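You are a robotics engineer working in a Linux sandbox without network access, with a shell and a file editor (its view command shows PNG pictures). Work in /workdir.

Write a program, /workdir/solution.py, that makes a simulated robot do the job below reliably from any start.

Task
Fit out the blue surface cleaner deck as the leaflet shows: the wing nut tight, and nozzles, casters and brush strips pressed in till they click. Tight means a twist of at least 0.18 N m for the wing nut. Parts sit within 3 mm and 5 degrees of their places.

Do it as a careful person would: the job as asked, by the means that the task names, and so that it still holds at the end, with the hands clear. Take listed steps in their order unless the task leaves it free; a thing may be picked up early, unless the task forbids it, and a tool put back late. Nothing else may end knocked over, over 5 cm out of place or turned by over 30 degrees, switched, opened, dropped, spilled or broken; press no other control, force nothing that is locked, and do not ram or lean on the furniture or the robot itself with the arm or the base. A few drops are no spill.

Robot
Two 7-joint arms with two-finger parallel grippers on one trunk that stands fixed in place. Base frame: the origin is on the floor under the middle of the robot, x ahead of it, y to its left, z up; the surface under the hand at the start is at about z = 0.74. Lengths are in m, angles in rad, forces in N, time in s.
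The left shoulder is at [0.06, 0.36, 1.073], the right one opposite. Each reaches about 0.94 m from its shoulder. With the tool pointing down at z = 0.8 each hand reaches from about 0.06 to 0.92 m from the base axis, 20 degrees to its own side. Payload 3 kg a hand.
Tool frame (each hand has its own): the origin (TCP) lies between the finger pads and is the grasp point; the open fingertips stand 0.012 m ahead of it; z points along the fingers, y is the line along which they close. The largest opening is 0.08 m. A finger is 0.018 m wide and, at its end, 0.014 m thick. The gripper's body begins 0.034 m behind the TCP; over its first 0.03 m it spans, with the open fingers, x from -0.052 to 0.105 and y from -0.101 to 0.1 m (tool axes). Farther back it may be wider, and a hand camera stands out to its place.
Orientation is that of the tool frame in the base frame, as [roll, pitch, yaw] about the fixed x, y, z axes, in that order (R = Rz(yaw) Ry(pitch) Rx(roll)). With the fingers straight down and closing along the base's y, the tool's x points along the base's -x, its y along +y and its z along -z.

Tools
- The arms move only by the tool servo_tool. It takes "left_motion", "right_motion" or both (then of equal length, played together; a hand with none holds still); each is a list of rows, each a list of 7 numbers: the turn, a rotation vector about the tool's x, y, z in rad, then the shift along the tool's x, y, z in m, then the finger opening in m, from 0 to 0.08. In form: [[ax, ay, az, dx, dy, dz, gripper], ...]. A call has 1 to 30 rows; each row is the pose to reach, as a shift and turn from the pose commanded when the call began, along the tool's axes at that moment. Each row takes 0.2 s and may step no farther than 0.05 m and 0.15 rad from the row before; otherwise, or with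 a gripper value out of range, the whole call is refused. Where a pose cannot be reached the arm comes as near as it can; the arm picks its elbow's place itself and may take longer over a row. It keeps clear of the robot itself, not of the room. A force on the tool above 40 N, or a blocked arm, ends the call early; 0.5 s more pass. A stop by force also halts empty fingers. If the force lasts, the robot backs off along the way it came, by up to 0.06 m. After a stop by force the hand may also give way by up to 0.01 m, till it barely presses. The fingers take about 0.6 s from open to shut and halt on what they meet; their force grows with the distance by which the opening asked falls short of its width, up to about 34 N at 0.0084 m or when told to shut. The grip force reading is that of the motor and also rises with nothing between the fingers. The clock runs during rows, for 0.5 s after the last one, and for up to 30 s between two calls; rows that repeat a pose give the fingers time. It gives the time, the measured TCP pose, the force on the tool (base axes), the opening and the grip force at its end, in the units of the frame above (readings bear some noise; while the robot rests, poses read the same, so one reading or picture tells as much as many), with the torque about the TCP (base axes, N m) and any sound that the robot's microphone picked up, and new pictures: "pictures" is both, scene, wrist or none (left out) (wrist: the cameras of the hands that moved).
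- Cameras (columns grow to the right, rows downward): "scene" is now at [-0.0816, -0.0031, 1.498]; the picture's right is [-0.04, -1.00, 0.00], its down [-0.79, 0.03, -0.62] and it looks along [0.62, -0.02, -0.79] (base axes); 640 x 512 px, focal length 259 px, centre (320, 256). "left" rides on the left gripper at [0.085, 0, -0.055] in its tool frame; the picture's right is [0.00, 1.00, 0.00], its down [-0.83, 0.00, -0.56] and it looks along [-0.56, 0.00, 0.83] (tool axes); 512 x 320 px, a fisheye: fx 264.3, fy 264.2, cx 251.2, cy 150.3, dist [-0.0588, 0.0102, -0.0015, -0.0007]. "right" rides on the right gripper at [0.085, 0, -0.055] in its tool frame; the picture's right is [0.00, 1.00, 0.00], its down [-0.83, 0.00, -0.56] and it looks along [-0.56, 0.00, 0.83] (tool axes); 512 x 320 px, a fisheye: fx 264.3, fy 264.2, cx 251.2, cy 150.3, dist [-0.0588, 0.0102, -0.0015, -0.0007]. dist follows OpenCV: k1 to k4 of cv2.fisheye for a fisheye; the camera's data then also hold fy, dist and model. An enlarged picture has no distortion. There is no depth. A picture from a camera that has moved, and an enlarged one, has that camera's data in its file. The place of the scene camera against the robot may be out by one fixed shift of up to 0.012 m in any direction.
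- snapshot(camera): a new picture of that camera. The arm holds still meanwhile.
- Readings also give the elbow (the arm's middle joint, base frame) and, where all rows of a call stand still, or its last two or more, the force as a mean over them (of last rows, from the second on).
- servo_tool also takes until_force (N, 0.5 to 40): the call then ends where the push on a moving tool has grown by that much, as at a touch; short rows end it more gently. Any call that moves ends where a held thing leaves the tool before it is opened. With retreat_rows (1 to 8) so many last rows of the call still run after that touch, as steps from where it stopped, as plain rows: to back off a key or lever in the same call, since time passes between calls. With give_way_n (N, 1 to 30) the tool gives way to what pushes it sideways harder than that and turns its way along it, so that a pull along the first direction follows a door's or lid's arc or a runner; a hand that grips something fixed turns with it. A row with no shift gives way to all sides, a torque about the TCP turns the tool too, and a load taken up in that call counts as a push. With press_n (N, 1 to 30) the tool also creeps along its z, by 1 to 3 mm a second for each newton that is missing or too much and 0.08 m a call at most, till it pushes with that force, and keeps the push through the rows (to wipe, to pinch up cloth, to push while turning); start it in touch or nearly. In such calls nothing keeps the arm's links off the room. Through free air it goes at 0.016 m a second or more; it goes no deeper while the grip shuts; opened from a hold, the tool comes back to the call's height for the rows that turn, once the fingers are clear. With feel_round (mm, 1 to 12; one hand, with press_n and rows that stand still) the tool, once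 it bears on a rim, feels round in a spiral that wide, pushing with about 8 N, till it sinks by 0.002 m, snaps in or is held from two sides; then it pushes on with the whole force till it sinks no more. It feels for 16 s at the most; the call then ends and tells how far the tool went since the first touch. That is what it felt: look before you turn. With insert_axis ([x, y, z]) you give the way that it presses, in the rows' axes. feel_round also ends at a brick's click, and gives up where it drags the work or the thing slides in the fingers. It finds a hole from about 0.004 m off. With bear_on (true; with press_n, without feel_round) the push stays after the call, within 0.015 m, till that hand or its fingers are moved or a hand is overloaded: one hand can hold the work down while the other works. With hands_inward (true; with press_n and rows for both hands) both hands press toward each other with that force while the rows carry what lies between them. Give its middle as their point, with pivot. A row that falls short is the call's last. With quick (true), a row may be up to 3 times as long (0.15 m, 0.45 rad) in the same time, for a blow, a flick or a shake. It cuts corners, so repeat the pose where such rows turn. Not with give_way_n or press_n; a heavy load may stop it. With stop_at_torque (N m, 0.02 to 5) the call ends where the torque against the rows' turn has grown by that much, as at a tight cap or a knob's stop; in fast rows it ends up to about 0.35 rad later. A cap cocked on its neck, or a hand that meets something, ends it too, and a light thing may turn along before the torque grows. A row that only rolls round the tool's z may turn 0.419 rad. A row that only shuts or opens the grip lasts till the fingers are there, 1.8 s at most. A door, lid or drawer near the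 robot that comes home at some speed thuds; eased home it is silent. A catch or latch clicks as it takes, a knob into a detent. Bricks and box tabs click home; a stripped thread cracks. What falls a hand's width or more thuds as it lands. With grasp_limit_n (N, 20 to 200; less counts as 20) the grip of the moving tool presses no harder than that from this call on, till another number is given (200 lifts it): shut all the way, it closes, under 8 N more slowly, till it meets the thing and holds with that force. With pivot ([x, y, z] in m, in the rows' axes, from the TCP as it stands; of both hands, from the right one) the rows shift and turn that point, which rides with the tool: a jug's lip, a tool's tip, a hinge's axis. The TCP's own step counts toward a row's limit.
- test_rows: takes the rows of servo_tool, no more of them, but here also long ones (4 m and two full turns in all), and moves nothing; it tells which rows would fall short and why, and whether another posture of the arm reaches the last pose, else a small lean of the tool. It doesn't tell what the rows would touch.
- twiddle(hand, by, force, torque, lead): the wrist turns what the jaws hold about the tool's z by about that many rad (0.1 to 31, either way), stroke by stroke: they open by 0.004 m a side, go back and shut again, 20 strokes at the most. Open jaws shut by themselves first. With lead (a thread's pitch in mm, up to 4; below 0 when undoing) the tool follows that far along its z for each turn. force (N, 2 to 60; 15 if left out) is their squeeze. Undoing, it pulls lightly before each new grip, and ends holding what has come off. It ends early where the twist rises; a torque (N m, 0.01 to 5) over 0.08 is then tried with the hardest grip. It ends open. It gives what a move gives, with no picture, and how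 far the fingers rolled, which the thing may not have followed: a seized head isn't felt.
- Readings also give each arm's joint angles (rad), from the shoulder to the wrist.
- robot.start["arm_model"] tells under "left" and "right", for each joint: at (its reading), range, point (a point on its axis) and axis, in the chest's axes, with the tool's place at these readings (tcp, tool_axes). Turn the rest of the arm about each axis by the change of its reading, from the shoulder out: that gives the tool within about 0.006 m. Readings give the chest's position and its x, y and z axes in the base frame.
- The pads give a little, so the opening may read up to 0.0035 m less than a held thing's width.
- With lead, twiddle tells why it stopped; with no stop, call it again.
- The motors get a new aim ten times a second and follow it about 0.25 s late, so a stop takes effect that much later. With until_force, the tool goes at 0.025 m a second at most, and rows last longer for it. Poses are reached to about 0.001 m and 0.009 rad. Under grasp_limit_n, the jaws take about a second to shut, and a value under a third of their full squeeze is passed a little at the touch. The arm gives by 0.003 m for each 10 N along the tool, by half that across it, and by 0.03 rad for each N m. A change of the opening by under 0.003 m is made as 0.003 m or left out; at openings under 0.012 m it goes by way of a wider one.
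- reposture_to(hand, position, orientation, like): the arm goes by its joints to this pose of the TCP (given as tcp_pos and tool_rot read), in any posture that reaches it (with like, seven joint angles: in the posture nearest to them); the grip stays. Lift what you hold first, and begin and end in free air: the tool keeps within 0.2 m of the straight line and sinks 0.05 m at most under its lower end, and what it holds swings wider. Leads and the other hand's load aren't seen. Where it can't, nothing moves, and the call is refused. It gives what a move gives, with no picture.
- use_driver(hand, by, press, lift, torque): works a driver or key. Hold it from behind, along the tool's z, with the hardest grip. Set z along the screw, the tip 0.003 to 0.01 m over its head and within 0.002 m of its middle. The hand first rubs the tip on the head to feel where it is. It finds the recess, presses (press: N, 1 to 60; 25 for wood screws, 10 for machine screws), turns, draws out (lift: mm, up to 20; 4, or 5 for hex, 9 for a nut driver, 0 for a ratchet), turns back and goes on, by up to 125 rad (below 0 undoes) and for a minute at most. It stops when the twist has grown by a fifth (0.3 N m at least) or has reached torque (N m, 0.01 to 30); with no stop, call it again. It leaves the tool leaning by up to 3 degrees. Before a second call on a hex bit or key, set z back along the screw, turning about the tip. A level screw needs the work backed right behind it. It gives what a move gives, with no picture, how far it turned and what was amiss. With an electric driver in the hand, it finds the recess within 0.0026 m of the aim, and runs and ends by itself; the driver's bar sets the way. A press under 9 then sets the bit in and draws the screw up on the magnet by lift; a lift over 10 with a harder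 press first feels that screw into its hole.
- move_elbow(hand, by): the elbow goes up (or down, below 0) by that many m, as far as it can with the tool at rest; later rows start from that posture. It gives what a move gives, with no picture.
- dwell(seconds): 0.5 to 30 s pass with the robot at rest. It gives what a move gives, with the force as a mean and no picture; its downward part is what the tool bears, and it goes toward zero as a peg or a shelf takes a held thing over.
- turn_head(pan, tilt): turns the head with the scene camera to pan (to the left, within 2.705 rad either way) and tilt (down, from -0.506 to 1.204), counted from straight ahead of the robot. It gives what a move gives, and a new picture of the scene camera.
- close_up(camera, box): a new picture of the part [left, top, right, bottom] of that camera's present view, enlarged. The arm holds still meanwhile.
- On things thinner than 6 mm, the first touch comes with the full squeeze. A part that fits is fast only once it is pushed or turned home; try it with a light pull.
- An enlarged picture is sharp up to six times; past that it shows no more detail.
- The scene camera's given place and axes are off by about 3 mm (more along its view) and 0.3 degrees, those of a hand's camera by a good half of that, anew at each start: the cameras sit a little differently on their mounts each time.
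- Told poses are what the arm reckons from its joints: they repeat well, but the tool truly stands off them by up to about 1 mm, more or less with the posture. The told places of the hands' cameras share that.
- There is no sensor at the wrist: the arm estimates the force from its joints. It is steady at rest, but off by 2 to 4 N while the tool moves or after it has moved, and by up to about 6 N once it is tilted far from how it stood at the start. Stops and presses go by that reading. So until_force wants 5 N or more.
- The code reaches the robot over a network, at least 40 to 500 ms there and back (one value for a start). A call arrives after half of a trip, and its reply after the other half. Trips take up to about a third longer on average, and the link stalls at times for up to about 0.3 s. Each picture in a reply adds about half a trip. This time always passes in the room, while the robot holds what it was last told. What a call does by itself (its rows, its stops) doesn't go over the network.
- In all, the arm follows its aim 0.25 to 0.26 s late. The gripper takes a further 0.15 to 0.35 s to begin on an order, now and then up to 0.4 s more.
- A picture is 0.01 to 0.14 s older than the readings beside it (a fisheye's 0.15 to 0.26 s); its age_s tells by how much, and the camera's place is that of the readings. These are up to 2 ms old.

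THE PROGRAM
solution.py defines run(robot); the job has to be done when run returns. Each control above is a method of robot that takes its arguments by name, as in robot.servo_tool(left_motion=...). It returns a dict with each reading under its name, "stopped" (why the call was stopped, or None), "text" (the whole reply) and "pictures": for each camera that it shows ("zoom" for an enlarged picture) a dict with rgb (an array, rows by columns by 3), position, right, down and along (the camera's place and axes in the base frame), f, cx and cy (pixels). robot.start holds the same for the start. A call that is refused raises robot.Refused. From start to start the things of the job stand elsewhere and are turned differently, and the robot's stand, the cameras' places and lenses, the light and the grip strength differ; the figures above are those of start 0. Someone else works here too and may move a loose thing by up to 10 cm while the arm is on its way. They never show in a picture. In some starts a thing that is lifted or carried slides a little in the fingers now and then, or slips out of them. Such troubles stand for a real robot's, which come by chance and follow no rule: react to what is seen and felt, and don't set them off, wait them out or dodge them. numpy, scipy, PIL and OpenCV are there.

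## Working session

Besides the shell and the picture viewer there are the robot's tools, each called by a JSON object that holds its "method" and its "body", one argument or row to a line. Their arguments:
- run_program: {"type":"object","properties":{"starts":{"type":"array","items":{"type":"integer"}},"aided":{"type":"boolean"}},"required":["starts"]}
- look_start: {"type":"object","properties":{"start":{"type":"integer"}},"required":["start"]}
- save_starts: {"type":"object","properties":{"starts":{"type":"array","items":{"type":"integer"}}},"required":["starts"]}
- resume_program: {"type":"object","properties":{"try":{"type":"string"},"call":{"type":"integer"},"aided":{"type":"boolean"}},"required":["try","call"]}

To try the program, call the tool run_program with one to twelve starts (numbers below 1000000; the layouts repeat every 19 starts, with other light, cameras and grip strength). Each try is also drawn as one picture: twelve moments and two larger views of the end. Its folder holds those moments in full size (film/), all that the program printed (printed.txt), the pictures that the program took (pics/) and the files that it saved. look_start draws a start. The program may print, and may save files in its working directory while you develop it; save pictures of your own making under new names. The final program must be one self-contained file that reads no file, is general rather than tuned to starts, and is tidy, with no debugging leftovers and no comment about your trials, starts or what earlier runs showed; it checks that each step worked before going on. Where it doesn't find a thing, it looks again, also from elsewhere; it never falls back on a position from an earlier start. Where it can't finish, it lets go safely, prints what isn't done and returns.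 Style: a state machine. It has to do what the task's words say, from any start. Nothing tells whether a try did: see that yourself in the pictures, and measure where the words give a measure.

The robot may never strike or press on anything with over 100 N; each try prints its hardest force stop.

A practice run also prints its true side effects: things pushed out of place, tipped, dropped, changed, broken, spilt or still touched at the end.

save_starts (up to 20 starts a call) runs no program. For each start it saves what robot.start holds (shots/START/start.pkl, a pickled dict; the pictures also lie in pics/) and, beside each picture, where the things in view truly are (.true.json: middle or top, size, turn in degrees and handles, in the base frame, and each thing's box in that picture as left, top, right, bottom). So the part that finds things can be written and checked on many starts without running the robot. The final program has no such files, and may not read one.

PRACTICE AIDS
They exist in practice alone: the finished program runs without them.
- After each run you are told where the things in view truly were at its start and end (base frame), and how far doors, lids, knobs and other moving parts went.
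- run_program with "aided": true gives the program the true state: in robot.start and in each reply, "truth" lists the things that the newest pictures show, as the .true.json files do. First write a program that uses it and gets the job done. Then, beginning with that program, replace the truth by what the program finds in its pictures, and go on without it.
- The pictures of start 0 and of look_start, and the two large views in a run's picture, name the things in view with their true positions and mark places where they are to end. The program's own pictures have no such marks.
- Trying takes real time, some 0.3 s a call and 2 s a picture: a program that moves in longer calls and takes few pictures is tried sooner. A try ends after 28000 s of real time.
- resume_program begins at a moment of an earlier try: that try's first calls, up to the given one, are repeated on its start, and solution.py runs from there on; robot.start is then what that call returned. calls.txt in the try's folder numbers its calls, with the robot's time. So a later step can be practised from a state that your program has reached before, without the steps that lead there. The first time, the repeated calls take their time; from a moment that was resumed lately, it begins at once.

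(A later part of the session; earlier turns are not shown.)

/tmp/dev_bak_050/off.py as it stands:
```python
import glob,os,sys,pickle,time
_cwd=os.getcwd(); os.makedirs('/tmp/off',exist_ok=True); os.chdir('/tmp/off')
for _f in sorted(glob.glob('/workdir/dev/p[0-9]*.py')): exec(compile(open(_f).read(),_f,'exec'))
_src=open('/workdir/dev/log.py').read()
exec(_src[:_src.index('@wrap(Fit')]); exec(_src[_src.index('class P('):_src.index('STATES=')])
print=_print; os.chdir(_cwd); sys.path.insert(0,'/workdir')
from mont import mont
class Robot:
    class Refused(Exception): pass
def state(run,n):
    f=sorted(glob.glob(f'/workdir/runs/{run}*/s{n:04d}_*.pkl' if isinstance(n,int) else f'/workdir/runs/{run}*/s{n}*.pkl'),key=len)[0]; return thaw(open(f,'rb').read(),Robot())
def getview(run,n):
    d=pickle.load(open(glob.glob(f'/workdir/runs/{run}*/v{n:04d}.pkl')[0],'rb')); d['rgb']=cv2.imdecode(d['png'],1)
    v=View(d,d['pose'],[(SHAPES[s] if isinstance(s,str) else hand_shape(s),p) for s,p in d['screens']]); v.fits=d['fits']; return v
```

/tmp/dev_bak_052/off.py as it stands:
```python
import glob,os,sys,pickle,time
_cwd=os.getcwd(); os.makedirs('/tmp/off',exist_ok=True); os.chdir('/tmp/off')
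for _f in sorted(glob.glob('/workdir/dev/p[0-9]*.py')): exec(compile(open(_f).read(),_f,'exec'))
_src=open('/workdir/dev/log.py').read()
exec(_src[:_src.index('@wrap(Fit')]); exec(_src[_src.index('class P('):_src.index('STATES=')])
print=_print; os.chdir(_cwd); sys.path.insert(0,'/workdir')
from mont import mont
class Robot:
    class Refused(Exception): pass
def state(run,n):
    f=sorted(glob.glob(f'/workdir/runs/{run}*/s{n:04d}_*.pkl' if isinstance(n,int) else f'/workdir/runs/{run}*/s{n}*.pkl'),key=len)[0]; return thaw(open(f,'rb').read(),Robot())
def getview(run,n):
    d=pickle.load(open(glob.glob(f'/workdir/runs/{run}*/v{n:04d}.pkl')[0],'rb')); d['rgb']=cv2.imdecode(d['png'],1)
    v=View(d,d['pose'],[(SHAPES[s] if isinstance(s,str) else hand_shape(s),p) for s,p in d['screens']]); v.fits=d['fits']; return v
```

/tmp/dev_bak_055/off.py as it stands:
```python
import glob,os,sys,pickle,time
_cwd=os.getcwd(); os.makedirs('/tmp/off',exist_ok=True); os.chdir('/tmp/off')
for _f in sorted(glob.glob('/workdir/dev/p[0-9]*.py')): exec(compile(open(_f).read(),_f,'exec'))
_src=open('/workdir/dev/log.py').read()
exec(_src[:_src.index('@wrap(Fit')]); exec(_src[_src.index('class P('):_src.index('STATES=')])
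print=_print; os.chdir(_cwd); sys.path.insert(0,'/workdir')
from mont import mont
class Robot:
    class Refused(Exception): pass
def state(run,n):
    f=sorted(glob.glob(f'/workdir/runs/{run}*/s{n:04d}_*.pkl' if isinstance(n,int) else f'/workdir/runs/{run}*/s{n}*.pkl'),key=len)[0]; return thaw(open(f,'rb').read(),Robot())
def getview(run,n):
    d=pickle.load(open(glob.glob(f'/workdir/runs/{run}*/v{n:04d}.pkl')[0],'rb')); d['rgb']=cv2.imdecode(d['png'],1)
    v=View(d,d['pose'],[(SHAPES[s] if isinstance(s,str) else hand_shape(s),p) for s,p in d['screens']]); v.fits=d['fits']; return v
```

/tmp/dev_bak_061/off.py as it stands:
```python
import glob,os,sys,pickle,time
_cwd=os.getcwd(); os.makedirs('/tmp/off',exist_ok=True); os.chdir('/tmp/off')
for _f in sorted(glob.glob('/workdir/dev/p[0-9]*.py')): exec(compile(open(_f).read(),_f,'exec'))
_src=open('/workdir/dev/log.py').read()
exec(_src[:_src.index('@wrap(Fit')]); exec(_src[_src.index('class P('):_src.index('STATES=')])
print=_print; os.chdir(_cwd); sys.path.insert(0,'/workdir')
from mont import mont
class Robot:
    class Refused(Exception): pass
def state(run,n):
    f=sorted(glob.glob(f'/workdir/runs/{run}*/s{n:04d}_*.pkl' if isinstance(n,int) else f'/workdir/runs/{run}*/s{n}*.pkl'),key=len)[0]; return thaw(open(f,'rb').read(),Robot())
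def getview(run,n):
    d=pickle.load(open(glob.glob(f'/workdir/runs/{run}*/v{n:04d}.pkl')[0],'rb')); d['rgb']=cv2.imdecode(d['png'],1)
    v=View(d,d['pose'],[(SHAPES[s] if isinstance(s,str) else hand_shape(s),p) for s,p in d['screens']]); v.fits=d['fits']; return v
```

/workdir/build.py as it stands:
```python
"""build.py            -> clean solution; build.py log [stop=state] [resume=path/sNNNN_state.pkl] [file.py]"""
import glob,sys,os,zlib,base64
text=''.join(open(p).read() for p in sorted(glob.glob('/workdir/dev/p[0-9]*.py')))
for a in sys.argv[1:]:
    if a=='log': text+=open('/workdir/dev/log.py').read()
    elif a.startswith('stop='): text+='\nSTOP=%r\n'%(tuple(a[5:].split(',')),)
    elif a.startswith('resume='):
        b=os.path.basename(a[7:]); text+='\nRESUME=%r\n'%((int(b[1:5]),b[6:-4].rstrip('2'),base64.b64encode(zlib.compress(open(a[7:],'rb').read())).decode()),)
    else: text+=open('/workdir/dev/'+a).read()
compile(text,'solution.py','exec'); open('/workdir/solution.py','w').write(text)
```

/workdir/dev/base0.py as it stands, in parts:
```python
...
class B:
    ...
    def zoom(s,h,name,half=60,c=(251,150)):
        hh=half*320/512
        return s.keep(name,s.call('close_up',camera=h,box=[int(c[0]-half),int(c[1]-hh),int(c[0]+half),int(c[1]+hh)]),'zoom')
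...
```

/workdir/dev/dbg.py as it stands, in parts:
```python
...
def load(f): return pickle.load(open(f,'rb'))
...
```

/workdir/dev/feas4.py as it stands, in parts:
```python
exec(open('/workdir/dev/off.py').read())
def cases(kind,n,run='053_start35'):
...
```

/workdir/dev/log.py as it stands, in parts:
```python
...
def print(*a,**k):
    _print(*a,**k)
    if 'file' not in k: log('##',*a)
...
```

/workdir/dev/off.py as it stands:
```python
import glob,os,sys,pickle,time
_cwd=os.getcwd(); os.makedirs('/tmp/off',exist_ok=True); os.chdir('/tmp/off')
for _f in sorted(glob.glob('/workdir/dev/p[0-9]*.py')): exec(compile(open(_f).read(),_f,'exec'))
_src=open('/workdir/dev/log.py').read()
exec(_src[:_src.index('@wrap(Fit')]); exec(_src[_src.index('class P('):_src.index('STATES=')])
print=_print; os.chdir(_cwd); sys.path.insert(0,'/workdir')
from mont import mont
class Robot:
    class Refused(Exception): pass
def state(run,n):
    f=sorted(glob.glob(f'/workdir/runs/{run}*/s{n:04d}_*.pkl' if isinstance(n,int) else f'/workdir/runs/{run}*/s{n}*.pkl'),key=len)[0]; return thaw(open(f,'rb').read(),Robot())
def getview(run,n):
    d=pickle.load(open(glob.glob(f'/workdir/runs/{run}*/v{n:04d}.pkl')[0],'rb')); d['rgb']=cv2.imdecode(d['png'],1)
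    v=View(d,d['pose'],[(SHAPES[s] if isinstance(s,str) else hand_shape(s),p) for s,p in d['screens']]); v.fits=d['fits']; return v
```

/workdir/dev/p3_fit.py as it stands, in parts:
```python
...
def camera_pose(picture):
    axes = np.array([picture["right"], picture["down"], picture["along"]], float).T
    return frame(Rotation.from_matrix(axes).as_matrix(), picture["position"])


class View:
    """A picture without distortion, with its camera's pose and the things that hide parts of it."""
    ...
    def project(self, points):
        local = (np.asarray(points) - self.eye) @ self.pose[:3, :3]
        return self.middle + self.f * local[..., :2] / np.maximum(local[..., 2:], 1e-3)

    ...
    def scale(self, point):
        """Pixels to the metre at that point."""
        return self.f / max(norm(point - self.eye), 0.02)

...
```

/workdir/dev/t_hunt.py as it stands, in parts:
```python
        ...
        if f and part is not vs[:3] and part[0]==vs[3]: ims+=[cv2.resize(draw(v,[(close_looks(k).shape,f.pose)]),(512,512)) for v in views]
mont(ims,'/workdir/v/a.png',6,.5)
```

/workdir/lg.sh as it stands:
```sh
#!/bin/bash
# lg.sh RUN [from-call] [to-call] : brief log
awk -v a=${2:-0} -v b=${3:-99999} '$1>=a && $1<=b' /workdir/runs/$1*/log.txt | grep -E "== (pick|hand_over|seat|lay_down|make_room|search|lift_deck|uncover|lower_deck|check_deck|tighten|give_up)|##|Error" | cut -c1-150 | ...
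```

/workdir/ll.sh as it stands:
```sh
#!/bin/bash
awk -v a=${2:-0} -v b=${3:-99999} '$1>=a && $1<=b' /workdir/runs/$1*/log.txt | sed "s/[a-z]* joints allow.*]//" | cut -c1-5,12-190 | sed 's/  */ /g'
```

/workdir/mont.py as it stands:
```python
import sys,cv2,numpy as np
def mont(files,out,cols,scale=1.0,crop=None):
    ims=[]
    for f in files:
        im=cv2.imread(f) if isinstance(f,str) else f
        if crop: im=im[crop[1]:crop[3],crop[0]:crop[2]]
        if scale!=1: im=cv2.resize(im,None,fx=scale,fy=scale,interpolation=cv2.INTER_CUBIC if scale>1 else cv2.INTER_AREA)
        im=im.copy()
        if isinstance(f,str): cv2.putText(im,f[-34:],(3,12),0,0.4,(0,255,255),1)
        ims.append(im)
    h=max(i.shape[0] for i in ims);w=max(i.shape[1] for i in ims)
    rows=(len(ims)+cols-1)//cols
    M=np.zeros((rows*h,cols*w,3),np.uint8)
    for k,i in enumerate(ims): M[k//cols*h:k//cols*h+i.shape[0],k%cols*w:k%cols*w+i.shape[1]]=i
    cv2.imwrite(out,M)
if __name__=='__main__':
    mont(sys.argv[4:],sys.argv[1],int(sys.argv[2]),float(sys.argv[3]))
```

View /workdir/runs/062_start510/film.png

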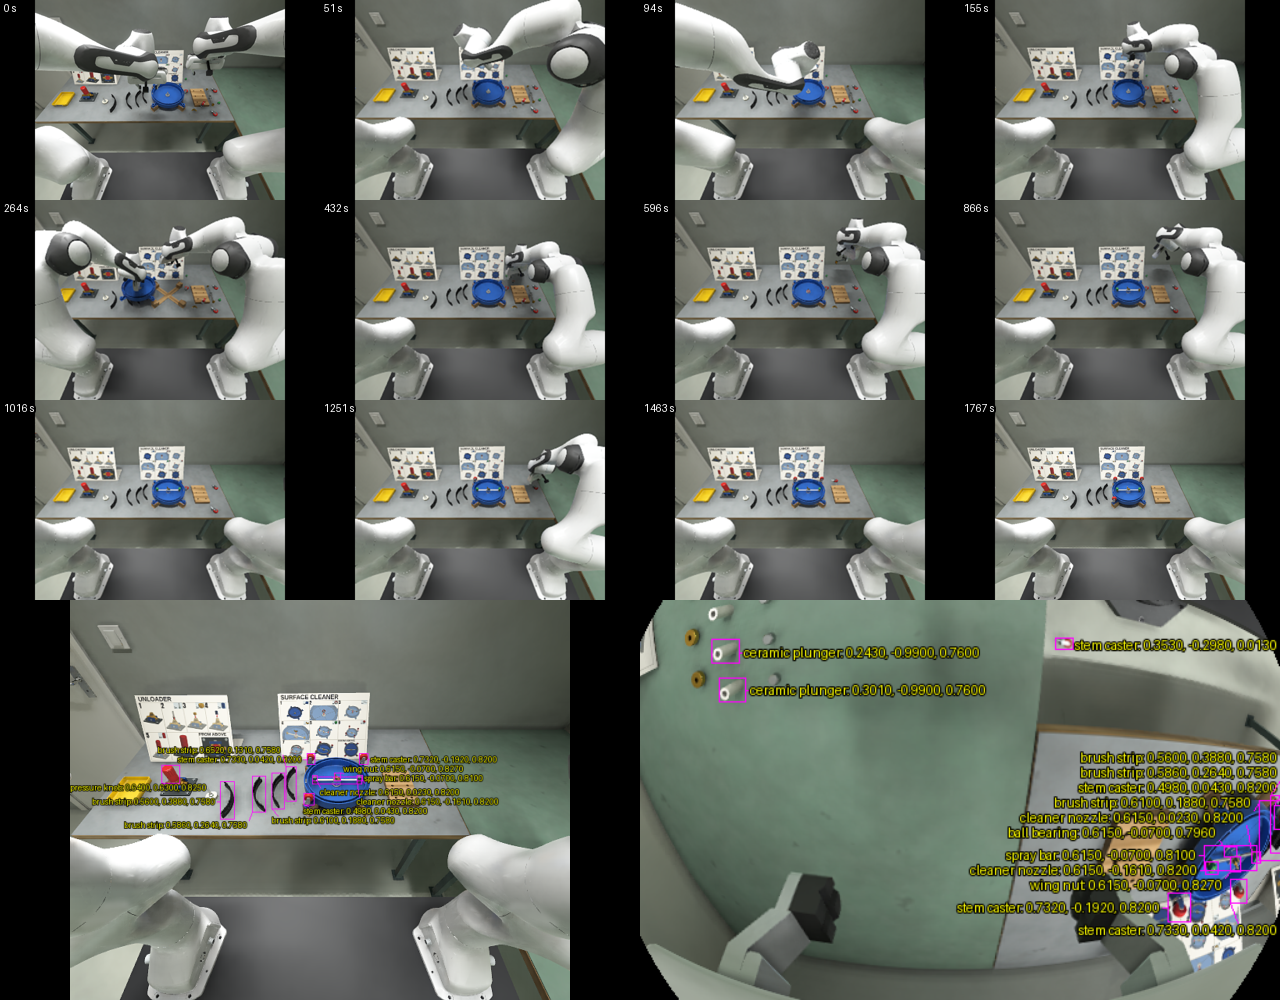

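```bash
cd /workdir; ./ll.sh 062_start510 196 216; ls runs/062_start510/*.pkl | grep "s0[12]" | tr '\n' ' '; cat dev/p6_room.py | sed -n 1,110p
```

```text
 196 servo r {'press_n': 9} dt 1.9 [0.6158, -0.0686, 0.8113] F [-1.1, -3.9, 2.0] Tz -0.1 w 0.0307 j7 -0.819 
 196 over 6.4 [-0.3 -0.4] [-0.3 0.1 -0. ]
 197 servo r {'press_n': 10, 'feel_round': 4} dt 9.3 [0.6144, -0.0689, 0.8052] F [2.1, -0.2, 0.9] Tz -0.03 w 0.0304 j7 -0.792 stopped in row 6 (right hand): it sank and bears ag
 197 over 0.3 [-1.2 0.6] [-0.6 -0.4 -1.4]
 198 servo r {'until_force': 7} dt 1.1 [0.6145, -0.0688, 0.8051] F [0.2, -1.0, 4.9] Tz -0.03 w 0.0304 j7 -0.792 
 198 over 0.2 [-1. 0.6] [-0.5 -0.3 -1.4]
 198 over 0.2 [-1. 0.6] [-0.5 -0.3 -1.4]
 198 over 0.2 [-1. 0.6] [-0.5 -0.3 -1.4]
 199 servo r {'press_n': 8} dt 1.9 [0.6147, -0.0686, 0.8051] F [-0.7, -1.6, 7.3] Tz -0.02 w 0.0304 j7 -0.794 
 200 servo r dt 1.7 [0.6145, -0.0687, 0.8051] F [0.8, -0.3, 0.9] Tz -0.04 w 0.0422 j7 -0.791 
 201 servo r dt 2.3 [0.6121, -0.0697, 0.8468] F [0.0, -1.2, -0.4] Tz -0.16 w 0.0422 j7 -0.789 
 202 servo r dt 1.3 [0.6139, -0.0696, 0.8497] F [-1.1, -0.9, -1.9] Tz -0.28 w 0.0422 j7 -0.791 
 203 view 203 bearing 0.86/0.86/1.00 [ 0.614 -0.07 0.798]
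 203 == tick_off mem ['901008', '691316']
 203 ## bearing fitted
 203 == next_step
 203 == choose
 203 == make_room
 203 == pick bar right tilt 0 cost 2.0 at [0.681, -0.444, 0.753] spot [-50.0, 0.0, 8.0] w 12 aside
 204 servo r dt 5.2 [0.6134, -0.0701, 0.9801] F [-0.2, -1.0, -1.5] Tz -0.17 w 0.0422 j7 -0.792 
 205 repos r dt 2.6 [0.681, -0.4427, 0.9801] F [0.9, -0.2, -0.9] Tz -0.21 w 0.0422 j7 -0.136 
 206 servo r dt 2.6 [0.6814, -0.4438, 0.8138] F [0.4, -1.1, -0.9] Tz -0.16 w 0.0422 j7 -0.155 
 207 servo r dt 1.5 [0.6814, -0.4439, 0.8137] F [0.4, -1.1, -0.8] Tz -0.16 w 0.08 j7 -0.155 
 208 view 208 bar 0.80/0.85/0.76 [ 0.631 -0.445 0.749]
 209 servo r dt 2.1 [0.6805, -0.4452, 0.7748] F [1.0, -0.6, 0.5] Tz -0.2 w 0.0279 j7 -0.157 
 210 servo r {'until_force': 10} dt 1.8 [0.6807, -0.4453, 0.7537] F [-0.1, -0.3, 1.0] Tz 0.0 w 0.0279 j7 -0.152 heard: thud, thud
 211 servo r dt 1.3 [0.6807, -0.4453, 0.7537] F [-2.3, -0.1, 5.5] Tz -0.04 w 0.0112 j7 -0.152 
 211 - bar [ 0.631 -0.445 0.749]
 212 servo r dt 1.9 [0.6808, -0.4453, 0.8139] F [0.7, -0.6, -3.1] Tz -0.19 w 0.0112 j7 -0.15 
 212 == lay_down
 213 servo r dt 4.0 [0.6804, -0.4452, 0.9807] F [0.8, -0.3, -2.3] Tz -0.19 w 0.0112 j7 -0.143 
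 214 repos r dt 2.2 [0.7419, -0.3933, 0.9829] F [0.9, -1.4, -2.8] Tz -0.21 w 0.0112 j7 -1.105 
 215 repos r dt 2.2 [0.7881, -0.3326, 0.9801] F [0.3, -0.8, -2.5] Tz -0.18 w 0.0112 j7 -2.061 
 216 servo r dt 1.9 [0.7894, -0.3342, 0.8037] F [1.3, -1.5, -3.5] Tz -0.22 w 0.0112 j7 -2.058 
runs/062_start510/s0109_pick.pkl runs/062_start510/s0109_uncover.pkl runs/062_start510/s0116_lay_down.pkl runs/062_start510/s0123_choose.pkl runs/062_start510/s0123_search.pkl runs/062_start510/s0129_choose.pkl runs/062_start510/s0129_lower_deck.pkl runs/062_start510/s0129_uncover.pkl runs/062_start510/s0145_check_deck.pkl runs/062_start510/s0158_choose.pkl runs/062_start510/s0158_next_step.pkl runs/062_start510/s0158_pick.pkl runs/062_start510/s0165_route.pkl runs/062_start510/s0165_seat.pkl runs/062_start510/s0166_choose.pkl runs/062_start510/s0166_recover.pkl runs/062_start510/s0166_search.pkl runs/062_start510/s0180_choose.pkl runs/062_start510/s0180_pick.pkl runs/062_start510/s0182_choose.pkl runs/062_start510/s0182_pick.pkl runs/062_start510/s0182_recover.pkl runs/062_start510/s0188_route.pkl runs/062_start510/s0188_seat.pkl runs/062_start510/s0203_choose.pkl runs/062_start510/s0203_make_room.pkl runs/062_start510/s0203_next_step.pkl runs/062_start510/s0203_pick.pkl runs/062_start510/s0203_tick_off.pkl runs/062_start510/s0212_lay_down.pkl runs/062_start510/s0220_choose.pkl runs/062_start510/s0220_search.pkl runs/062_start510/s0227_choose.pkl runs/062_start510/s0227_pick.pkl runs/062_start510/s0235_choose.pkl runs/062_start510/s0235_recover.pkl runs/062_start510/s0235_search.pkl runs/062_start510/s0252_choose.pkl runs/062_start510/s0252_pick.pkl runs/062_start510/s0260_route.pkl runs/062_start510/s0260_seat.pkl runs/062_start510/s0273_choose.pkl runs/062_start510/s0273_next_step.pkl runs/062_start510/s0273_pick.pkl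 runs/062_start510/s0273_tick_off.pkl runs/062_start510/s0282_hand_over.pkl runs/062_start510/s0282_route.pkl 

# ---------------------------------------------------------------- keeping clear of things

# Boxes in the tool frame, in mm: x from, to; y from, to; z from, to; the margin to keep.  The hand is the
# same on both sides of y = 0.  The first three are a finger, whose y counts from the face of its pad.
HAND_BOXES = MM * np.array([(-9, 9, 0, 14.5, -6.2, 12.2, 0.9), (-10, 10, 0, 21, -15, -6, 1.5),
                            (-10.5, 10.5, 0, 26.5, -35, -15, 1.5), (-21, 21, 0, 101, -110, -34, 4),
                            (-32, 32, 0, 101, -110, -70, 5), (-53, -20, 0, 17, -100, -44, 5),
                            (76, 99, 0, 13, -85, -50, 5), (95, 112, 0, 13, -85, -60, 5),
                            (20, 90, 0, 13, -100, -72, 5), (-62, 62, 0, 62, -155, -107, 8),
                            (-48, 48, 0, 48, -250, -107, 8)])
MARGINS = HAND_BOXES[:, 6]
LINK_RADIUS = 0.075


def tilt_of(tool):
    return np.arccos(np.clip(-tool[2, 2], -1, 1))


def hand_boxes(opening, shut=None):
    """Low and high corners of the hand's boxes; the fingers fill their way from opening to shut."""
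    low, high = HAND_BOXES[:, 0:6:2].copy(), HAND_BOXES[:, 1:6:2].copy()
    low[:3, 1] += (opening if shut is None else shut) / 2
    high[:3, 1] += opening / 2
    return low, high


def hand_corners(opening):
    low, high = hand_boxes(opening)
    picks = cuboid((0, 1), (0, 1), (0, 1))
    corners = low[:, None] + picks * (high - low)[:, None]
    return np.concatenate([corners, corners * [1, -1, 1]], axis=1)


@functools.lru_cache(maxsize=64)
def hand_cloud(opening_mm):
    """Points on the hand's surface, in the tool frame."""
    clouds = []
    for k, (low, high) in enumerate(zip(*hand_boxes(opening_mm * MM))):
        counts = ((high - low) / (3 * MM if k < 3 else 9 * MM)).astype(int) + 2
        grid = cuboid(*(np.linspace(a, b, n) for a, b, n in zip(low, high, counts)))
        clouds.append(grid[np.any((grid == low) | (grid == high), axis=1)])
    cloud = np.concatenate(clouds)
    return np.concatenate([cloud, cloud * [1, -1, 1]])


def hand_gaps(local, opening, shut=None):
    """For each of the hand's boxes, the distance of the nearest of these points of the tool frame; inside, below 0."""
    local = local[(np.abs(local[:, 0] - 0.025) < 0.11) & (np.abs(local[:, 1]) < 0.125) & (local[:, 2] < 0.035)]
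    if not len(local):
        return np.full(len(HAND_BOXES), 0.03)
    local = np.column_stack([local[:, 0], np.abs(local[:, 1]), local[:, 2]]).T.astype(np.float32)
    low, high = (corner.astype(np.float32)[..., None] for corner in hand_boxes(opening, shut))
    low[3:, 1] = -1
    beyond = np.maximum(low - local, local - high)
    outside = np.maximum(beyond, 0)
    return (np.sqrt(np.sum(outside * outside, axis=1)) + np.minimum(beyond.max(axis=1), 0)).min(axis=1)


def hand_shape(opening):
    """The fingers as they hide things from a camera."""
    outline = [(0, 12.2), (13, 12.2), (15, -6), (26.5, -24), (26.5, -36), (0, -36)]
    fingers = [[(x, side * (y + opening / MM / 2), z) for x in (-9.6, 9.6) for y, z in outline] for side in (-1, 1)]
    body = cuboid((-21, 21), (-101, 101), (-110, -35))
    return Screen([Solid(corners) for corners in fingers + [body]])


def link_points(arm, joints):
    """Middles of balls that cover an arm from its shoulder to its wrist."""
    points = arm.chain(joints)[0][..., [1, 2, 3, 5, 6], :]
    shares = np.array([0.25, 0.5, 0.75, 1.0])[:, None, None]
    between = points[..., None, :-1, :] * (1 - shares) + points[..., None, 1:, :] * shares
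    return between.reshape(*points.shape[:-2], -1, 3)


class Thing:
    def __init__(self, kind, pose):
        self.kind, self.shape, self.pose, self.fitted = kind, SHAPES[kind], pose, False

    @property
    def centre(self):
        return carry(self.pose, self.shape.centre)

    def cloud(self):
        return carry(self.pose, self.shape.cloud)


class Room:
    """What a hand, its load and its arm have to keep clear of."""

    def __init__(self, table, clouds):
        self.table = table
        self.cloud = np.concatenate([np.empty((0, 3)), *clouds])
        self.tree, self.columns = cKDTree(self.cloud), self.cloud.T.astype(np.float32)

    def hand_room(self, tool, opening, shut=None):
        """The least distance between the hand and anything, less the margins."""
        lowest = (hand_corners(opening) @ tool[2, :3]).min(axis=1) + tool[2, 3] - self.table
        back = inverse(tool).astype(np.float32)
        gaps = hand_gaps((back[:3, :3] @ self.columns + back[:3, 3:]).T, opening, shut)
        return (np.minimum(gaps, lowest + 2 * MM * (np.arange(len(gaps)) == 0)) - MARGINS).min()

    def gap(self, points, most=0.03):
        return min(self.tree.query(points, distance_upper_bound=most)[0].min(), most)

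    def arm_clear(self, arm, joints):
        balls = link_points(arm, joints)
        near = self.tree.query(balls, distance_upper_bound=LINK_RADIUS)[0] < LINK_RADIUS
        return ~(near | (balls[..., 2] < self.table + LINK_RADIUS + 0.01)).any(axis=-1)
```

```bash
cd /workdir; cat dev/p4_arm.py; ls runs/062_start510/film runs/062_start510/v0{1[5-9],2[0-3]}*.jpg
```

```text
# ---------------------------------------------------------------- an arm's joints

def spins(axis, angles):
    skew = np.cross(np.eye(3), axis)
    angles = np.asarray(angles)[..., None, None]
    return np.eye(3) + np.sin(angles) * skew + (1 - np.cos(angles)) * (skew @ skew)


def spun(rots, vectors):
    return (rots @ vectors[..., None])[..., 0]


def angle_about(axis, a, b):
    """The turn about the axis that brings a nearest to b."""
    return np.arctan2(np.cross(a, b) @ axis, np.sum(a * b, axis=-1) - (a @ axis) * (b @ axis))


def two_turns(outer, inner, a, b):
    """Both pairs of angles, along a new first axis, that take a to b about two axes at right angles."""
    along_outer, along_inner = b @ outer, a @ inner
    rest = np.sum(b * b, axis=-1) - along_outer ** 2 - along_inner ** 2
    rest = np.sqrt(np.where(rest > 0, rest, np.nan))
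    between = (along_outer[..., None] * outer + along_inner[..., None] * inner
               + np.stack([rest, -rest])[..., None] * np.cross(outer, inner))
    return angle_about(outer, between, b), angle_about(inner, a, between)


class Arm:
    """Kinematics of one arm, in the base frame."""

    def __init__(self, start, hand):
        model = start["arm_model"][hand]
        chest = frame(np.transpose(start["chest axes"]), start["chest position"])
        self.zero, self.range = np.array(model["at"]), np.array(model["range"])
        self.points, self.axes = carry(chest, model["point"]), unit(np.array(model["axis"]) @ chest[:3, :3].T)
        self.tool = chest @ frame(Rotation.from_matrix(np.transpose(model["tool_axes"])).as_matrix(), model["tcp"])
        self.shoulder, self.elbow, self.wrist = self.points[[1, 3, 5]]
        self.points[6] += self.axes[6] * ((self.wrist - self.points[6]) @ self.axes[6])
        self.side = np.sign(self.shoulder[1])

    def motion(self, joint, change):
        pose = np.zeros(np.shape(change) + (4, 4))
        pose[..., :3, :3] = spins(self.axes[joint], change)
        pose[..., :3, 3] = self.points[joint] - pose[..., :3, :3] @ self.points[joint]
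        pose[..., 3, 3] = 1
        return pose

    def chain(self, joints):
        """For postures of any leading shape: a point on each joint's axis, the axes, and the tool's pose."""
        pose, points, axes = np.eye(4), [], []
        for k in range(7):
            pose = pose @ self.motion(k, joints[..., k] - self.zero[k])
            points.append(pose[..., :3, :3] @ self.points[k] + pose[..., :3, 3])
            axes.append(pose[..., :3, :3] @ self.axes[k])
        return np.stack(points, axis=-2), np.stack(axes, axis=-2), pose @ self.tool

    def room(self, joints):
        """The least distance of any joint from its stop; a stretched elbow and a wrist bent back count as stops."""
        room = np.minimum(joints - self.range[:, 0], self.range[:, 1] - joints).min(axis=-1)
        return np.min([room, joints[..., 3] - 0.55, joints[..., 5] + 0.15], axis=0)

    def postures(self, pose, margin=0.12, count=96):
        """All postures that reach the pose, one family for each of count angles of the last joint."""
        last = np.linspace(*self.range[6], count) - self.zero[6]
        rest = pose @ inverse(self.tool) @ self.motion(6, -last)
        span = norm(rest[:, :3, :3] @ self.wrist + rest[:, :3, 3] - self.shoulder)
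        upper, fore = self.shoulder - self.elbow, self.wrist - self.elbow
        cosine = (upper @ upper + fore @ fore - span ** 2) / (2 * norm(upper) * norm(fore))
        near = np.abs(cosine) < 1
        last, rest = last[near], rest[near]
        bend = angle_about(self.axes[3], fore, upper) % (2 * np.pi) - np.arccos(cosine[near])
        from_elbow = spun(spins(self.axes[3], -bend), upper) - fore
        from_hand = spun(inverse(rest), np.append(self.shoulder, 1))[:, :3] - self.wrist
        roll, tilt = two_turns(self.axes[4], self.axes[5], from_hand, from_elbow)
        lower = spins(self.axes[3], bend) @ spins(self.axes[4], roll) @ spins(self.axes[5], tilt)
        ball = rest[:, :3, :3] @ np.swapaxes(lower, -1, -2)
        aim = ball @ self.axes[2]
        pan, lift = two_turns(self.axes[0], self.axes[1], np.broadcast_to(self.axes[2], aim.shape), aim)
        left = np.swapaxes(spins(self.axes[0], pan) @ spins(self.axes[1], lift), -1, -2) @ ball
        twist = angle_about(self.axes[2], self.axes[1], left @ self.axes[1])
        joints = np.stack(np.broadcast_arrays(pan, lift, twist, bend, roll, tilt, last), axis=-1).reshape(-1, 7)
        joints = joints[np.isfinite(joints).all(axis=1)] + self.zero
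        middle = self.range.mean(axis=1)
        joints = (joints - middle + np.pi) % (2 * np.pi) - np.pi + middle
        return joints[self.room(joints) > margin]

    def roll_room(self, joints):
        """How far the last joint can turn the tool on, clockwise as the hand sees it."""
        return self.range[6, 1] - joints[6] if self.axes[6] @ self.tool[:3, 2] > 0 else joints[6] - self.range[6, 0]

    def strain(self, joints):
        """How awkward postures are: near the stops, the elbow low or toward the other arm, the wrist near the trunk."""
        points = self.chain(joints)[0]
        elbow, wrist = points[..., 3, :] - self.shoulder, points[..., 6, :2]
        crowding = (60 * np.maximum(0.3 - norm(wrist - self.shoulder[:2] * [1, -1]), 0)
                    + 40 * np.maximum(0.2 - norm(wrist - self.shoulder[:2]), 0)
                    + 10 * np.maximum(-0.25 - self.side * wrist[..., 1], 0))
        room = np.minimum(joints - self.range[:, 0], self.range[:, 1] - joints)
        return (np.sum(np.maximum(0.6 - room, 0) ** 2, axis=-1) * 4 + np.maximum(0.9 - joints[..., 3], 0) ** 2 * 8
                + np.maximum(0.4 - joints[..., 5], 0) ** 2 * 4
                + 0.1 * (joints[..., 2] ** 2 + joints[..., 4] ** 2) + 6 * np.maximum(0.1 - elbow[..., 2], 0)
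                + 4 * np.maximum(-0.15 - self.side * elbow[..., 1], 0) + crowding)

    def track(self, joints, pose, margin=0.12):
        """The postures that small joint changes lead to from these, and whether they reach the pose."""
        for _ in range(6):
            points, axes, tool = self.chain(joints)
            miss = np.concatenate([pose[:3, 3] - tool[:, :3, 3], 0.3 * rotvec_of(pose @ inverse(tool))], axis=1)
            if np.all(norm(miss) < 0.5 * MM):
                break
            rates = np.concatenate([np.cross(axes, tool[:, None, :3, 3] - points), 0.3 * axes], axis=2)
            damped = np.swapaxes(rates, 1, 2) @ rates + 1e-4 * np.eye(6)
            joints = joints + np.clip((rates @ np.linalg.solve(damped, miss[..., None]))[..., 0], -0.4, 0.4)
        return joints, (norm(miss) < 2 * MM) & (self.room(joints) > margin)
runs/062_start510/v0150.jpg
runs/062_start510/v0152.jpg
runs/062_start510/v0158.jpg
runs/062_start510/v0161.jpg
runs/062_start510/v0169.jpg
runs/062_start510/v0171.jpg
runs/062_start510/v0173.jpg
runs/062_start510/v0176.jpg
runs/062_start510/v0178.jpg
runs/062_start510/v0180.jpg
runs/062_start510/v0182.jpg
runs/062_start510/v0184.jpg
runs/062_start510/v0192.jpg
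runs/062_start510/v0193.jpg
runs/062_start510/v0203.jpg
runs/062_start510/v0208.jpg
runs/062_start510/v0225.jpg
runs/062_start510/v0226.jpg
runs/062_start510/v0227.jpg
runs/062_start510/v0231.jpg

runs/062_start510/film:
00_0s.png
01_51s.png
02_94s.png
03_155s.png
04_264s.png
05_432s.png
06_596s.png
07_866s.png
08_1016s.png
09_1251s.png
10_1463s.png
11_1767s.png
```

```bash
cd /workdir; ls runs/062_start510/pics | wc -l; ls runs/062_start510/pics | sed -n 1,12p; python - <<'E'
import glob,json
f=sorted(glob.glob('/workdir/runs/062_start510/pics/*.json'))
print(json.load(open(f[20]))); print([x.split('/')[-1][:-5] for x in f][60:130])
E
```

```text
494
000_left.json
000_left.png
000_right.json
000_right.png
000_scene.json
000_scene.png
001_zoom.json
001_zoom.png
002_zoom.json
002_zoom.png
003_zoom.json
003_zoom.png
{'position': [0.6145, -0.071, 1.1609], 'right': [-0.8674, -0.4975, -0.0001], 'down': [-0.4975, 0.8674, -0.0005], 'along': [0.0003, -0.0003, -1.0], 'f': 1062.3, 'cx': -621.1, 'cy': 833.9, 'age_s': 0.171}
['156_zoom', '157_zoom', '166_zoom', '181_zoom', '183_zoom', '189_zoom', '193_zoom', '201_zoom', '204_zoom', '206_zoom', '209_zoom', '212_zoom', '214_zoom', '217_zoom', '219_zoom', '227_zoom', '228_zoom', '239_zoom', '245_zoom', '263_zoom', '264_zoom', '265_zoom', '269_zoom', '279_zoom', '281_zoom', '283_zoom', '287_zoom', '290_zoom', '292_zoom', '296_zoom', '306_zoom', '307_zoom', '314_zoom', '319_zoom', '332_zoom', '333_zoom', '334_zoom', '343_zoom', '346_zoom', '347_zoom', '354_zoom', '362_zoom', '397_zoom', '398_zoom', '403_zoom', '415_zoom', '416_zoom', '417_zoom', '426_zoom', '428_zoom', '429_zoom', '444_zoom', '458_zoom', '459_zoom', '463_zoom', '474_zoom', '475_zoom', '476_zoom', '484_zoom', '488_zoom', '489_zoom', '506_zoom', '511_zoom', '513_zoom', '515_zoom',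 '517_zoom', '519_zoom', '522_zoom', '529_zoom', '532_zoom']
```

```bash
cd /workdir; cat > track.py <<'E'
"""track.py RUN x y z from to : crops round a point in the logged views"""
import sys,glob,json,cv2,numpy as np
from mont import mont
run=sys.argv[1]; P=np.array(list(map(float,sys.argv[2:5]))); a,b=int(sys.argv[5]),int(sys.argv[6]); R=float(sys.argv[7]) if len(sys.argv)>7 else .12
exec(open('/workdir/dev/off.py').read())
ims=[]
for f in sorted(glob.glob(f'/workdir/runs/{run}/v*.pkl')):
    n=int(f[-8:-4])
    if not a<=n<=b: continue
    v=getview(run,n); p=v.project(P); s=v.scale(P)*R
    h,w=v.rgb.shape[:2]
    if 0<p[0]<w and 0<p[1]<h and s>0:
        M=np.array([[150/s,0,150-p[0]*150/s],[0,150/s,150-p[1]*150/s]])
        im=cv2.warpAffine(np.uint8(v.rgb[...,::-1]),M,(300,300)); cv2.putText(im,str(n),(3,20),0,.7,(0,255,255),2); ims.append(im)
print(len(ims)); mont(ims[:24],'/workdir/v/a.png',6,.8)
E
python track.py 062_start510 0.521 -0.349 0.776 30 460
```

```text
0Traceback (most recent call last):
  File "/workdir/track.py", line 15, in <module>
    print(len(ims)); mont(ims[:24],'/workdir/v/a.png',6,.8)
                     ~~~~^^^^^^^^^^^^^^^^^^^^^^^^^^^^^^^^^^
  File "/workdir/mont.py", line 11, in mont
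    h=max(i.shape[0] for i in ims);w=max(i.shape[1] for i in ims)
ValueError: max() iterable argument is empty
```

View /workdir/v/a.png

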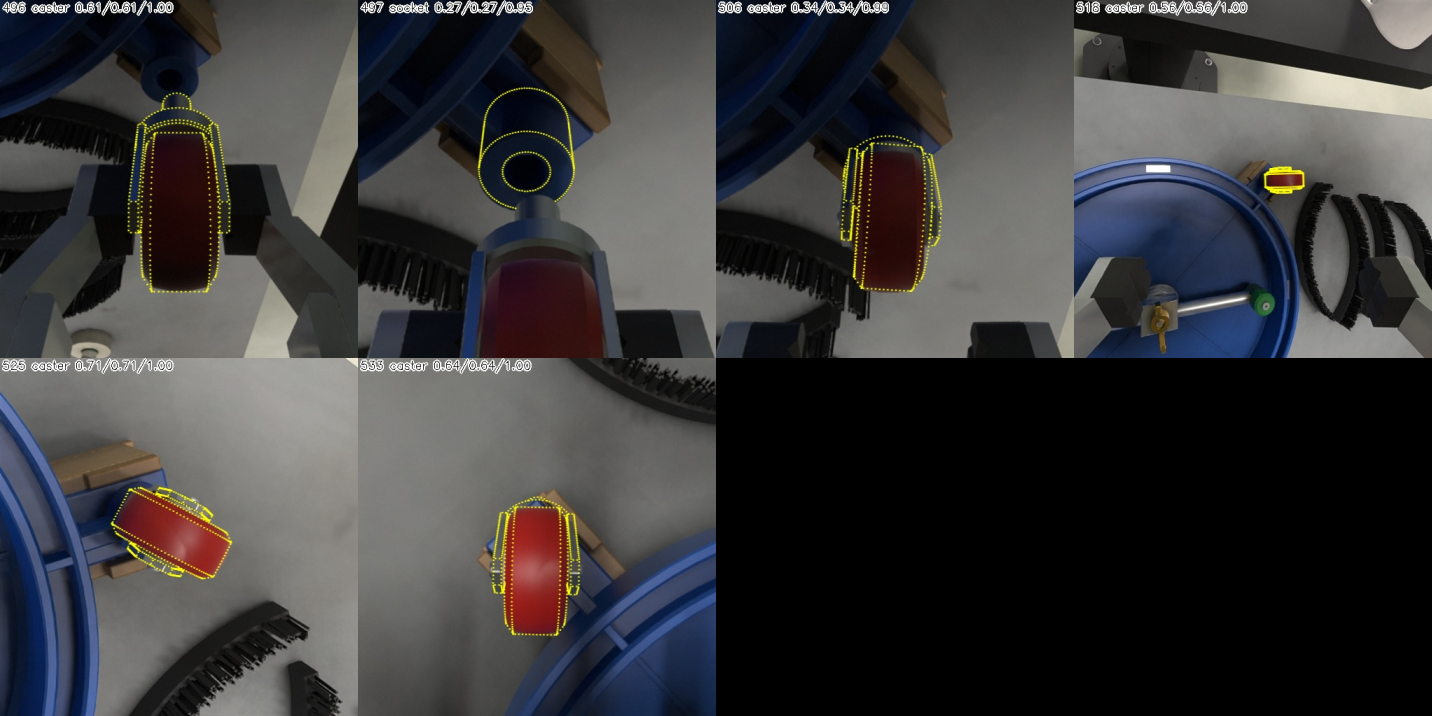

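```bash
cd /workdir; cat > track.py <<'E'
"""track.py RUN x y z from to [R]: crops round a point in the run's pictures"""
import sys,glob,json,cv2,numpy as np
from mont import mont
run=sys.argv[1]; P=np.array(list(map(float,sys.argv[2:5]))); a,b=int(sys.argv[5]),int(sys.argv[6]); R=float(sys.argv[7]) if len(sys.argv)>7 else .12
ims=[]
for f in sorted(glob.glob(f'/workdir/runs/{run}/pics/*zoom.json')):
    n=int(f.split('/')[-1].split('_')[0])
    if not a<=n<=b: continue
    c=json.load(open(f)); d=P-c['position']; z=d@c['along']
    p=np.array([c['cx'],c['cy']])+c['f']*np.array([d@c['right'],d@c['down']])/z; s=c['f']/z*R
    im=cv2.imread(f[:-4]+'png'); h,w=im.shape[:2]
    if 0<p[0]<w and 0<p[1]<h and z>0:
        M=np.array([[150/s,0,150-p[0]*150/s],[0,150/s,150-p[1]*150/s]])
        im=cv2.warpAffine(im,M,(300,300)); cv2.putText(im,str(n),(3,20),0,.7,(0,255,255),2); ims.append(im)
print(len(ims)); ims=ims[-18:] if len(ims)>18 else ims; mont(ims,'/workdir/v/a.png',6,.8)
E
python track.py 062_start510 0.521 -0.349 0.776 30 470
```

```text
14
```

View /workdir/v/a.png

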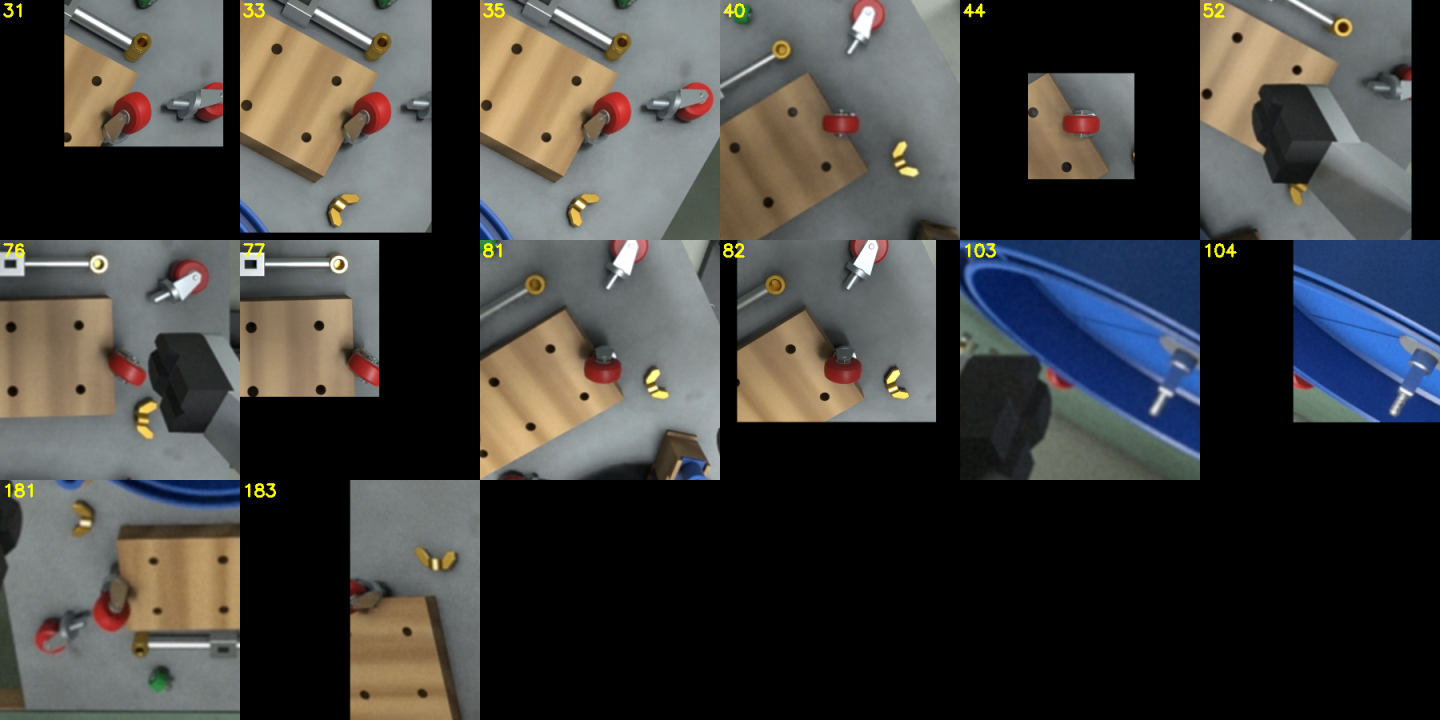

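```bash
cd /workdir; cat dev/p1_geom.py dev/p2_shapes.py dev/p3_fit.py dev/p3_more.py dev/p4_arm.py dev/p5_rig.py > solution.py; cat >> solution.py <<'E'

def run(robot):
    r=robot.turn_head(pan=-0.55,tilt=0.85); pic=r["pictures"]["scene"]
    v=View(pic,camera_pose(pic)); p=v.project(np.array([0.5,-0.35,0.76]))
    box=[int(p[0]-55),int(p[1]-44),int(p[0]+55),int(p[1]+44)]
    robot.close_up(camera="scene",box=box)
    for dz in (0.04,0.04,0.04,0.025,0.02,0.02,0.02,0.02):
        r=robot.servo_tool(right_motion=[[0,0,0,0,0,dz,0.028]])
        print(r["right_tcp_pos"],r["right_ft_force"],[l for l in r["text"].splitlines() if "heard" in l])
        robot.close_up(camera="scene",box=box)
        r=robot.dwell(seconds=2); print([l for l in r["text"].splitlines() if "heard" in l])
    robot.close_up(camera="scene",box=box)
E
for r in runs/0[3-6]*_start{16,35,206}; do [ -f $r/log.txt ] && (echo $r; ./lg.sh $(basename $r) | grep -E "pick (bar|caster)|not where" | cut -c1-100); done 2>/dev/null | head -30
```

```text
runs/042_start16
runs/043_start16
 111 216 ## pick: the bearing is not where it was
 234 642 ## pick: the bearing is not where it was
 258 722 ## pick: the bearing is not where it was
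 345 1063 ## pick: the bearing is not where it was
runs/044_start16
runs/045_start16
 208 125 == pick caster right tilt 2 cost 0.0 at [0.668, -0.223, 0.754] spot [0.0, 0.0, -10.0] w 10 
 212 136 ## pick: the caster is not where it was
 231 233 ## pick: the bearing is not where it was
 328 530 == pick bar right tilt 0 cost 2.0 at [0.679, -0.446, 0.753] spot [50.0, 0.0, 8.0] w 12 asid
 349 557 == pick bar right tilt 0 cost 0.1 at [0.804, -0.397, 0.754] spot [0.0, 0.0, 8.0] w 26 
runs/053_start35
 152 499 ## pick: the bearing is not where it was
 187 591 == pick bar right tilt 0 cost 2.0 at [0.68, -0.447, 0.754] spot [50.0, 0.0, 8.0] w 12 aside
 211 629 == pick bar right tilt 0 cost 0.1 at [0.804, -0.336, 0.754] spot [0.0, 0.0, 8.0] w 26 
 413 1007 == pick caster right tilt 2 cost 0.1 at [0.516, -0.348, 0.789] spot [0.0, 0.0, 27.0] w 23 
 441 1055 == pick caster right tilt 12 cost 0.3 at [0.477, -0.408, 0.754] spot [0.0, 0.0, -10.0] w 1
 487 1156 == pick caster right tilt 13 cost 0.1 at [0.734, -0.488, 0.755] spot [0.0, 0.0, -10.0] w 1
 530 1240 == pick caster right tilt 17 cost 1.6 at [0.701, -0.246, 0.755] spot [5.0, 0.0, 29.0] w 36
 556 1285 == pick caster right tilt 2 cost 0.3 at [0.83, -0.336, 0.754] spot [0.0, 0.0, -10.0] w 10 
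```

{"method": "resume_program", "body": {
  "try": "062_start510",
  "call": 205
}}

```text
start 510: the program ran to its end; ended at 517 s after 27 calls; force stops 0; side effects: none; picture: runs/063_start510/film.png
truly, at the start (base frame, m): spray bar middle [0.63, -0.445, 0.749], turned 0.0 degrees; wing nut middle [0.486, -0.279, 0.747], turned -97.0 degrees; cleaner nozzle middle [0.56, -0.503, 0.75], turned -42.0 degrees; cleaner nozzle middle [0.884, -0.272, 0.75], turned -25.0 degrees; stem caster middle [0.521, -0.349, 0.776], turned -32.0 degrees; stem caster middle [0.712, -0.507, 0.753], turned -62.0 degrees; stem caster middle [0.691, -0.236, 0.753], turned 49.0 degrees; stem caster middle [0.454, -0.425, 0.753], turned -63.0 degrees; brush strip middle [0.652, 0.131, 0.758], turned 3.0 degrees; brush strip middle [0.61, 0.188, 0.758], turned 0.0 degrees; brush strip middle [0.586, 0.264, 0.758], turned 13.0 degrees; brush strip middle [0.56, 0.388, 0.758], turned -169.0 degrees; cleaner deck middle [0.615, -0.07, 0.79], turned -90.0 degrees; parts block middle [0.624, -0.347, 0.751], turned -88.0 degrees
truly, at the end (base frame, m): ball bearing middle [0.615, -0.071, 0.796], turned -105.0 degrees; spray bar middle [0.63, -0.445, 0.749], turned 0.0 degrees; wing nut middle [0.486, -0.279, 0.747], turned -97.0 degrees; cleaner nozzle middle [0.56, -0.503, 0.75], turned -42.0 degrees; stem caster middle [0.521, -0.349, 0.776], turned -32.0 degrees; stem caster middle [0.712, -0.507, 0.753], turned -62.0 degrees; stem caster middle [0.691, -0.236, 0.753], turned 49.0 degrees; stem caster middle [0.454, -0.425, 0.753], turned -63.0 degrees; brush strip middle [0.652, 0.131, 0.758], turned 3.0 degrees; brush strip middle [0.61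, 0.188, 0.758], turned 0.0 degrees; brush strip middle [0.586, 0.264, 0.758], turned 13.0 degrees; brush strip middle [0.56, 0.388, 0.758], turned -169.0 degrees; parts block middle [0.624, -0.347, 0.751], turned -88.0 degrees; cleaner deck middle [0.615, -0.071, 0.79], turned -90.0 degrees; pressure knob middle [0.64, 0.63, 0.825], turned -90.0 degrees
[0.6814, -0.4439, 0.9396] [-0.1, 0.3, -0.4] []
[]
[0.6818, -0.4439, 0.8999] [0.7, -0.8, -0.7] []
[]
[0.6812, -0.4438, 0.8601] [0.8, -0.7, -0.1] []
[]
[0.6817, -0.4436, 0.8355] [0.7, -1.2, 0.5] []
[]
[0.6814, -0.4435, 0.8163] [0.7, -0.1, -0.5] []
[]
[0.681, -0.4435, 0.7953] [-0.6, 0.0, -0.3] []
[]
[0.681, -0.4436, 0.7751] [0.4, 0.1, 0.4] []
[]
[0.6814, -0.4438, 0.7556] [-0.2, -0.4, 0.8] []
[]
```

```bash
cd /workdir; n=$(grep "did not get where" runs/062_start527/log.txt | awk '{print $1}'); ./ll.sh 062_start527 $((n-6)) $((n+6)) | cut -c1-175; python build.py log
```

```text
 420 servo r dt 1.6 [0.5832, -0.1394, 0.8775] F [0.6, 0.2, 0.0] Tz -0.17 w 0.0336 j7 -1.19 
 420 == tick_off mem ['974288', '687728']
 420 ## caster fitted
 420 == next_step
 420 == choose
 420 == pick caster right tilt 12 cost 0.9 at [0.414, -0.457, 0.755] spot [0.0, 0.0, -10.0] w 10 
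 421 servo r dt 4.3 [0.5835, -0.1394, 0.9807] F [0.3, 0.2, -0.9] Tz -0.1 w 0.0336 j7 -1.18 
 422 repos r dt 2.3 [0.599, -0.2294, 0.9503] F [-0.9, -0.7, -0.8] Tz 0.09 w 0.0336 j7 -0.815 
 423 repos r dt 2.4 [0.6143, -0.3152, 0.9816] F [0.6, 0.1, -0.7] Tz 0.01 w 0.0336 j7 -0.457 
 424 repos r dt 2.4 [0.4951, -0.3938, 0.9287] F [0.1, -0.5, -0.7] Tz -0.05 w 0.0336 j7 0.08 
 425 repos r dt 2.3 [0.4015, -0.4538, 0.9804] F [0.8, 0.5, -1.1] Tz -0.14 w 0.0336 j7 0.649 
 426 servo r dt 2.5 [0.4019, -0.4547, 0.8422] F [0.1, -0.3, -0.3] Tz -0.03 w 0.0336 j7 0.4 right hand out of reach, approached as far as the arm can: row 5 (row 5: the arm can
 426 ## pick: the right hand did not get where it was sent
 426 == recover
 426 == choose
 426 == pick caster right tilt 3 cost 0.5 at [0.417, -0.457, 0.754] spot [0.0, 0.0, -10.0] w 10 
 427 servo r dt 3.7 [0.4193, -0.4582, 0.8141] F [1.0, -0.3, -0.5] Tz -0.02 w 0.0336 j7 0.307 
 428 servo r dt 1.6 [0.4193, -0.4581, 0.8141] F [1.1, -0.3, -0.6] Tz -0.03 w 0.0797 j7 0.307 
 429 view 429 caster 0.69/0.69/1.00 [ 0.442 -0.458 0.753]
 430 servo r dt 3.3 [0.4183, -0.4576, 0.7756] F [1.7, -1.0, -0.9] Tz 0.01 w 0.0259 j7 0.517 
 431 servo r {'until_force': 10} dt 2.0 [0.4167, -0.4582, 0.7537] F [0.9, -0.2, -0.3] Tz 0.0 w 0.0259 j7 0.614 
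 432 servo r dt 1.6 [0.4166, -0.4582, 0.7538] F [0.4, 0.4, 0.1] Tz -0.03 w 0.0091 j7 0.625 
 432 - caster [ 0.442 -0.458 0.753]
```

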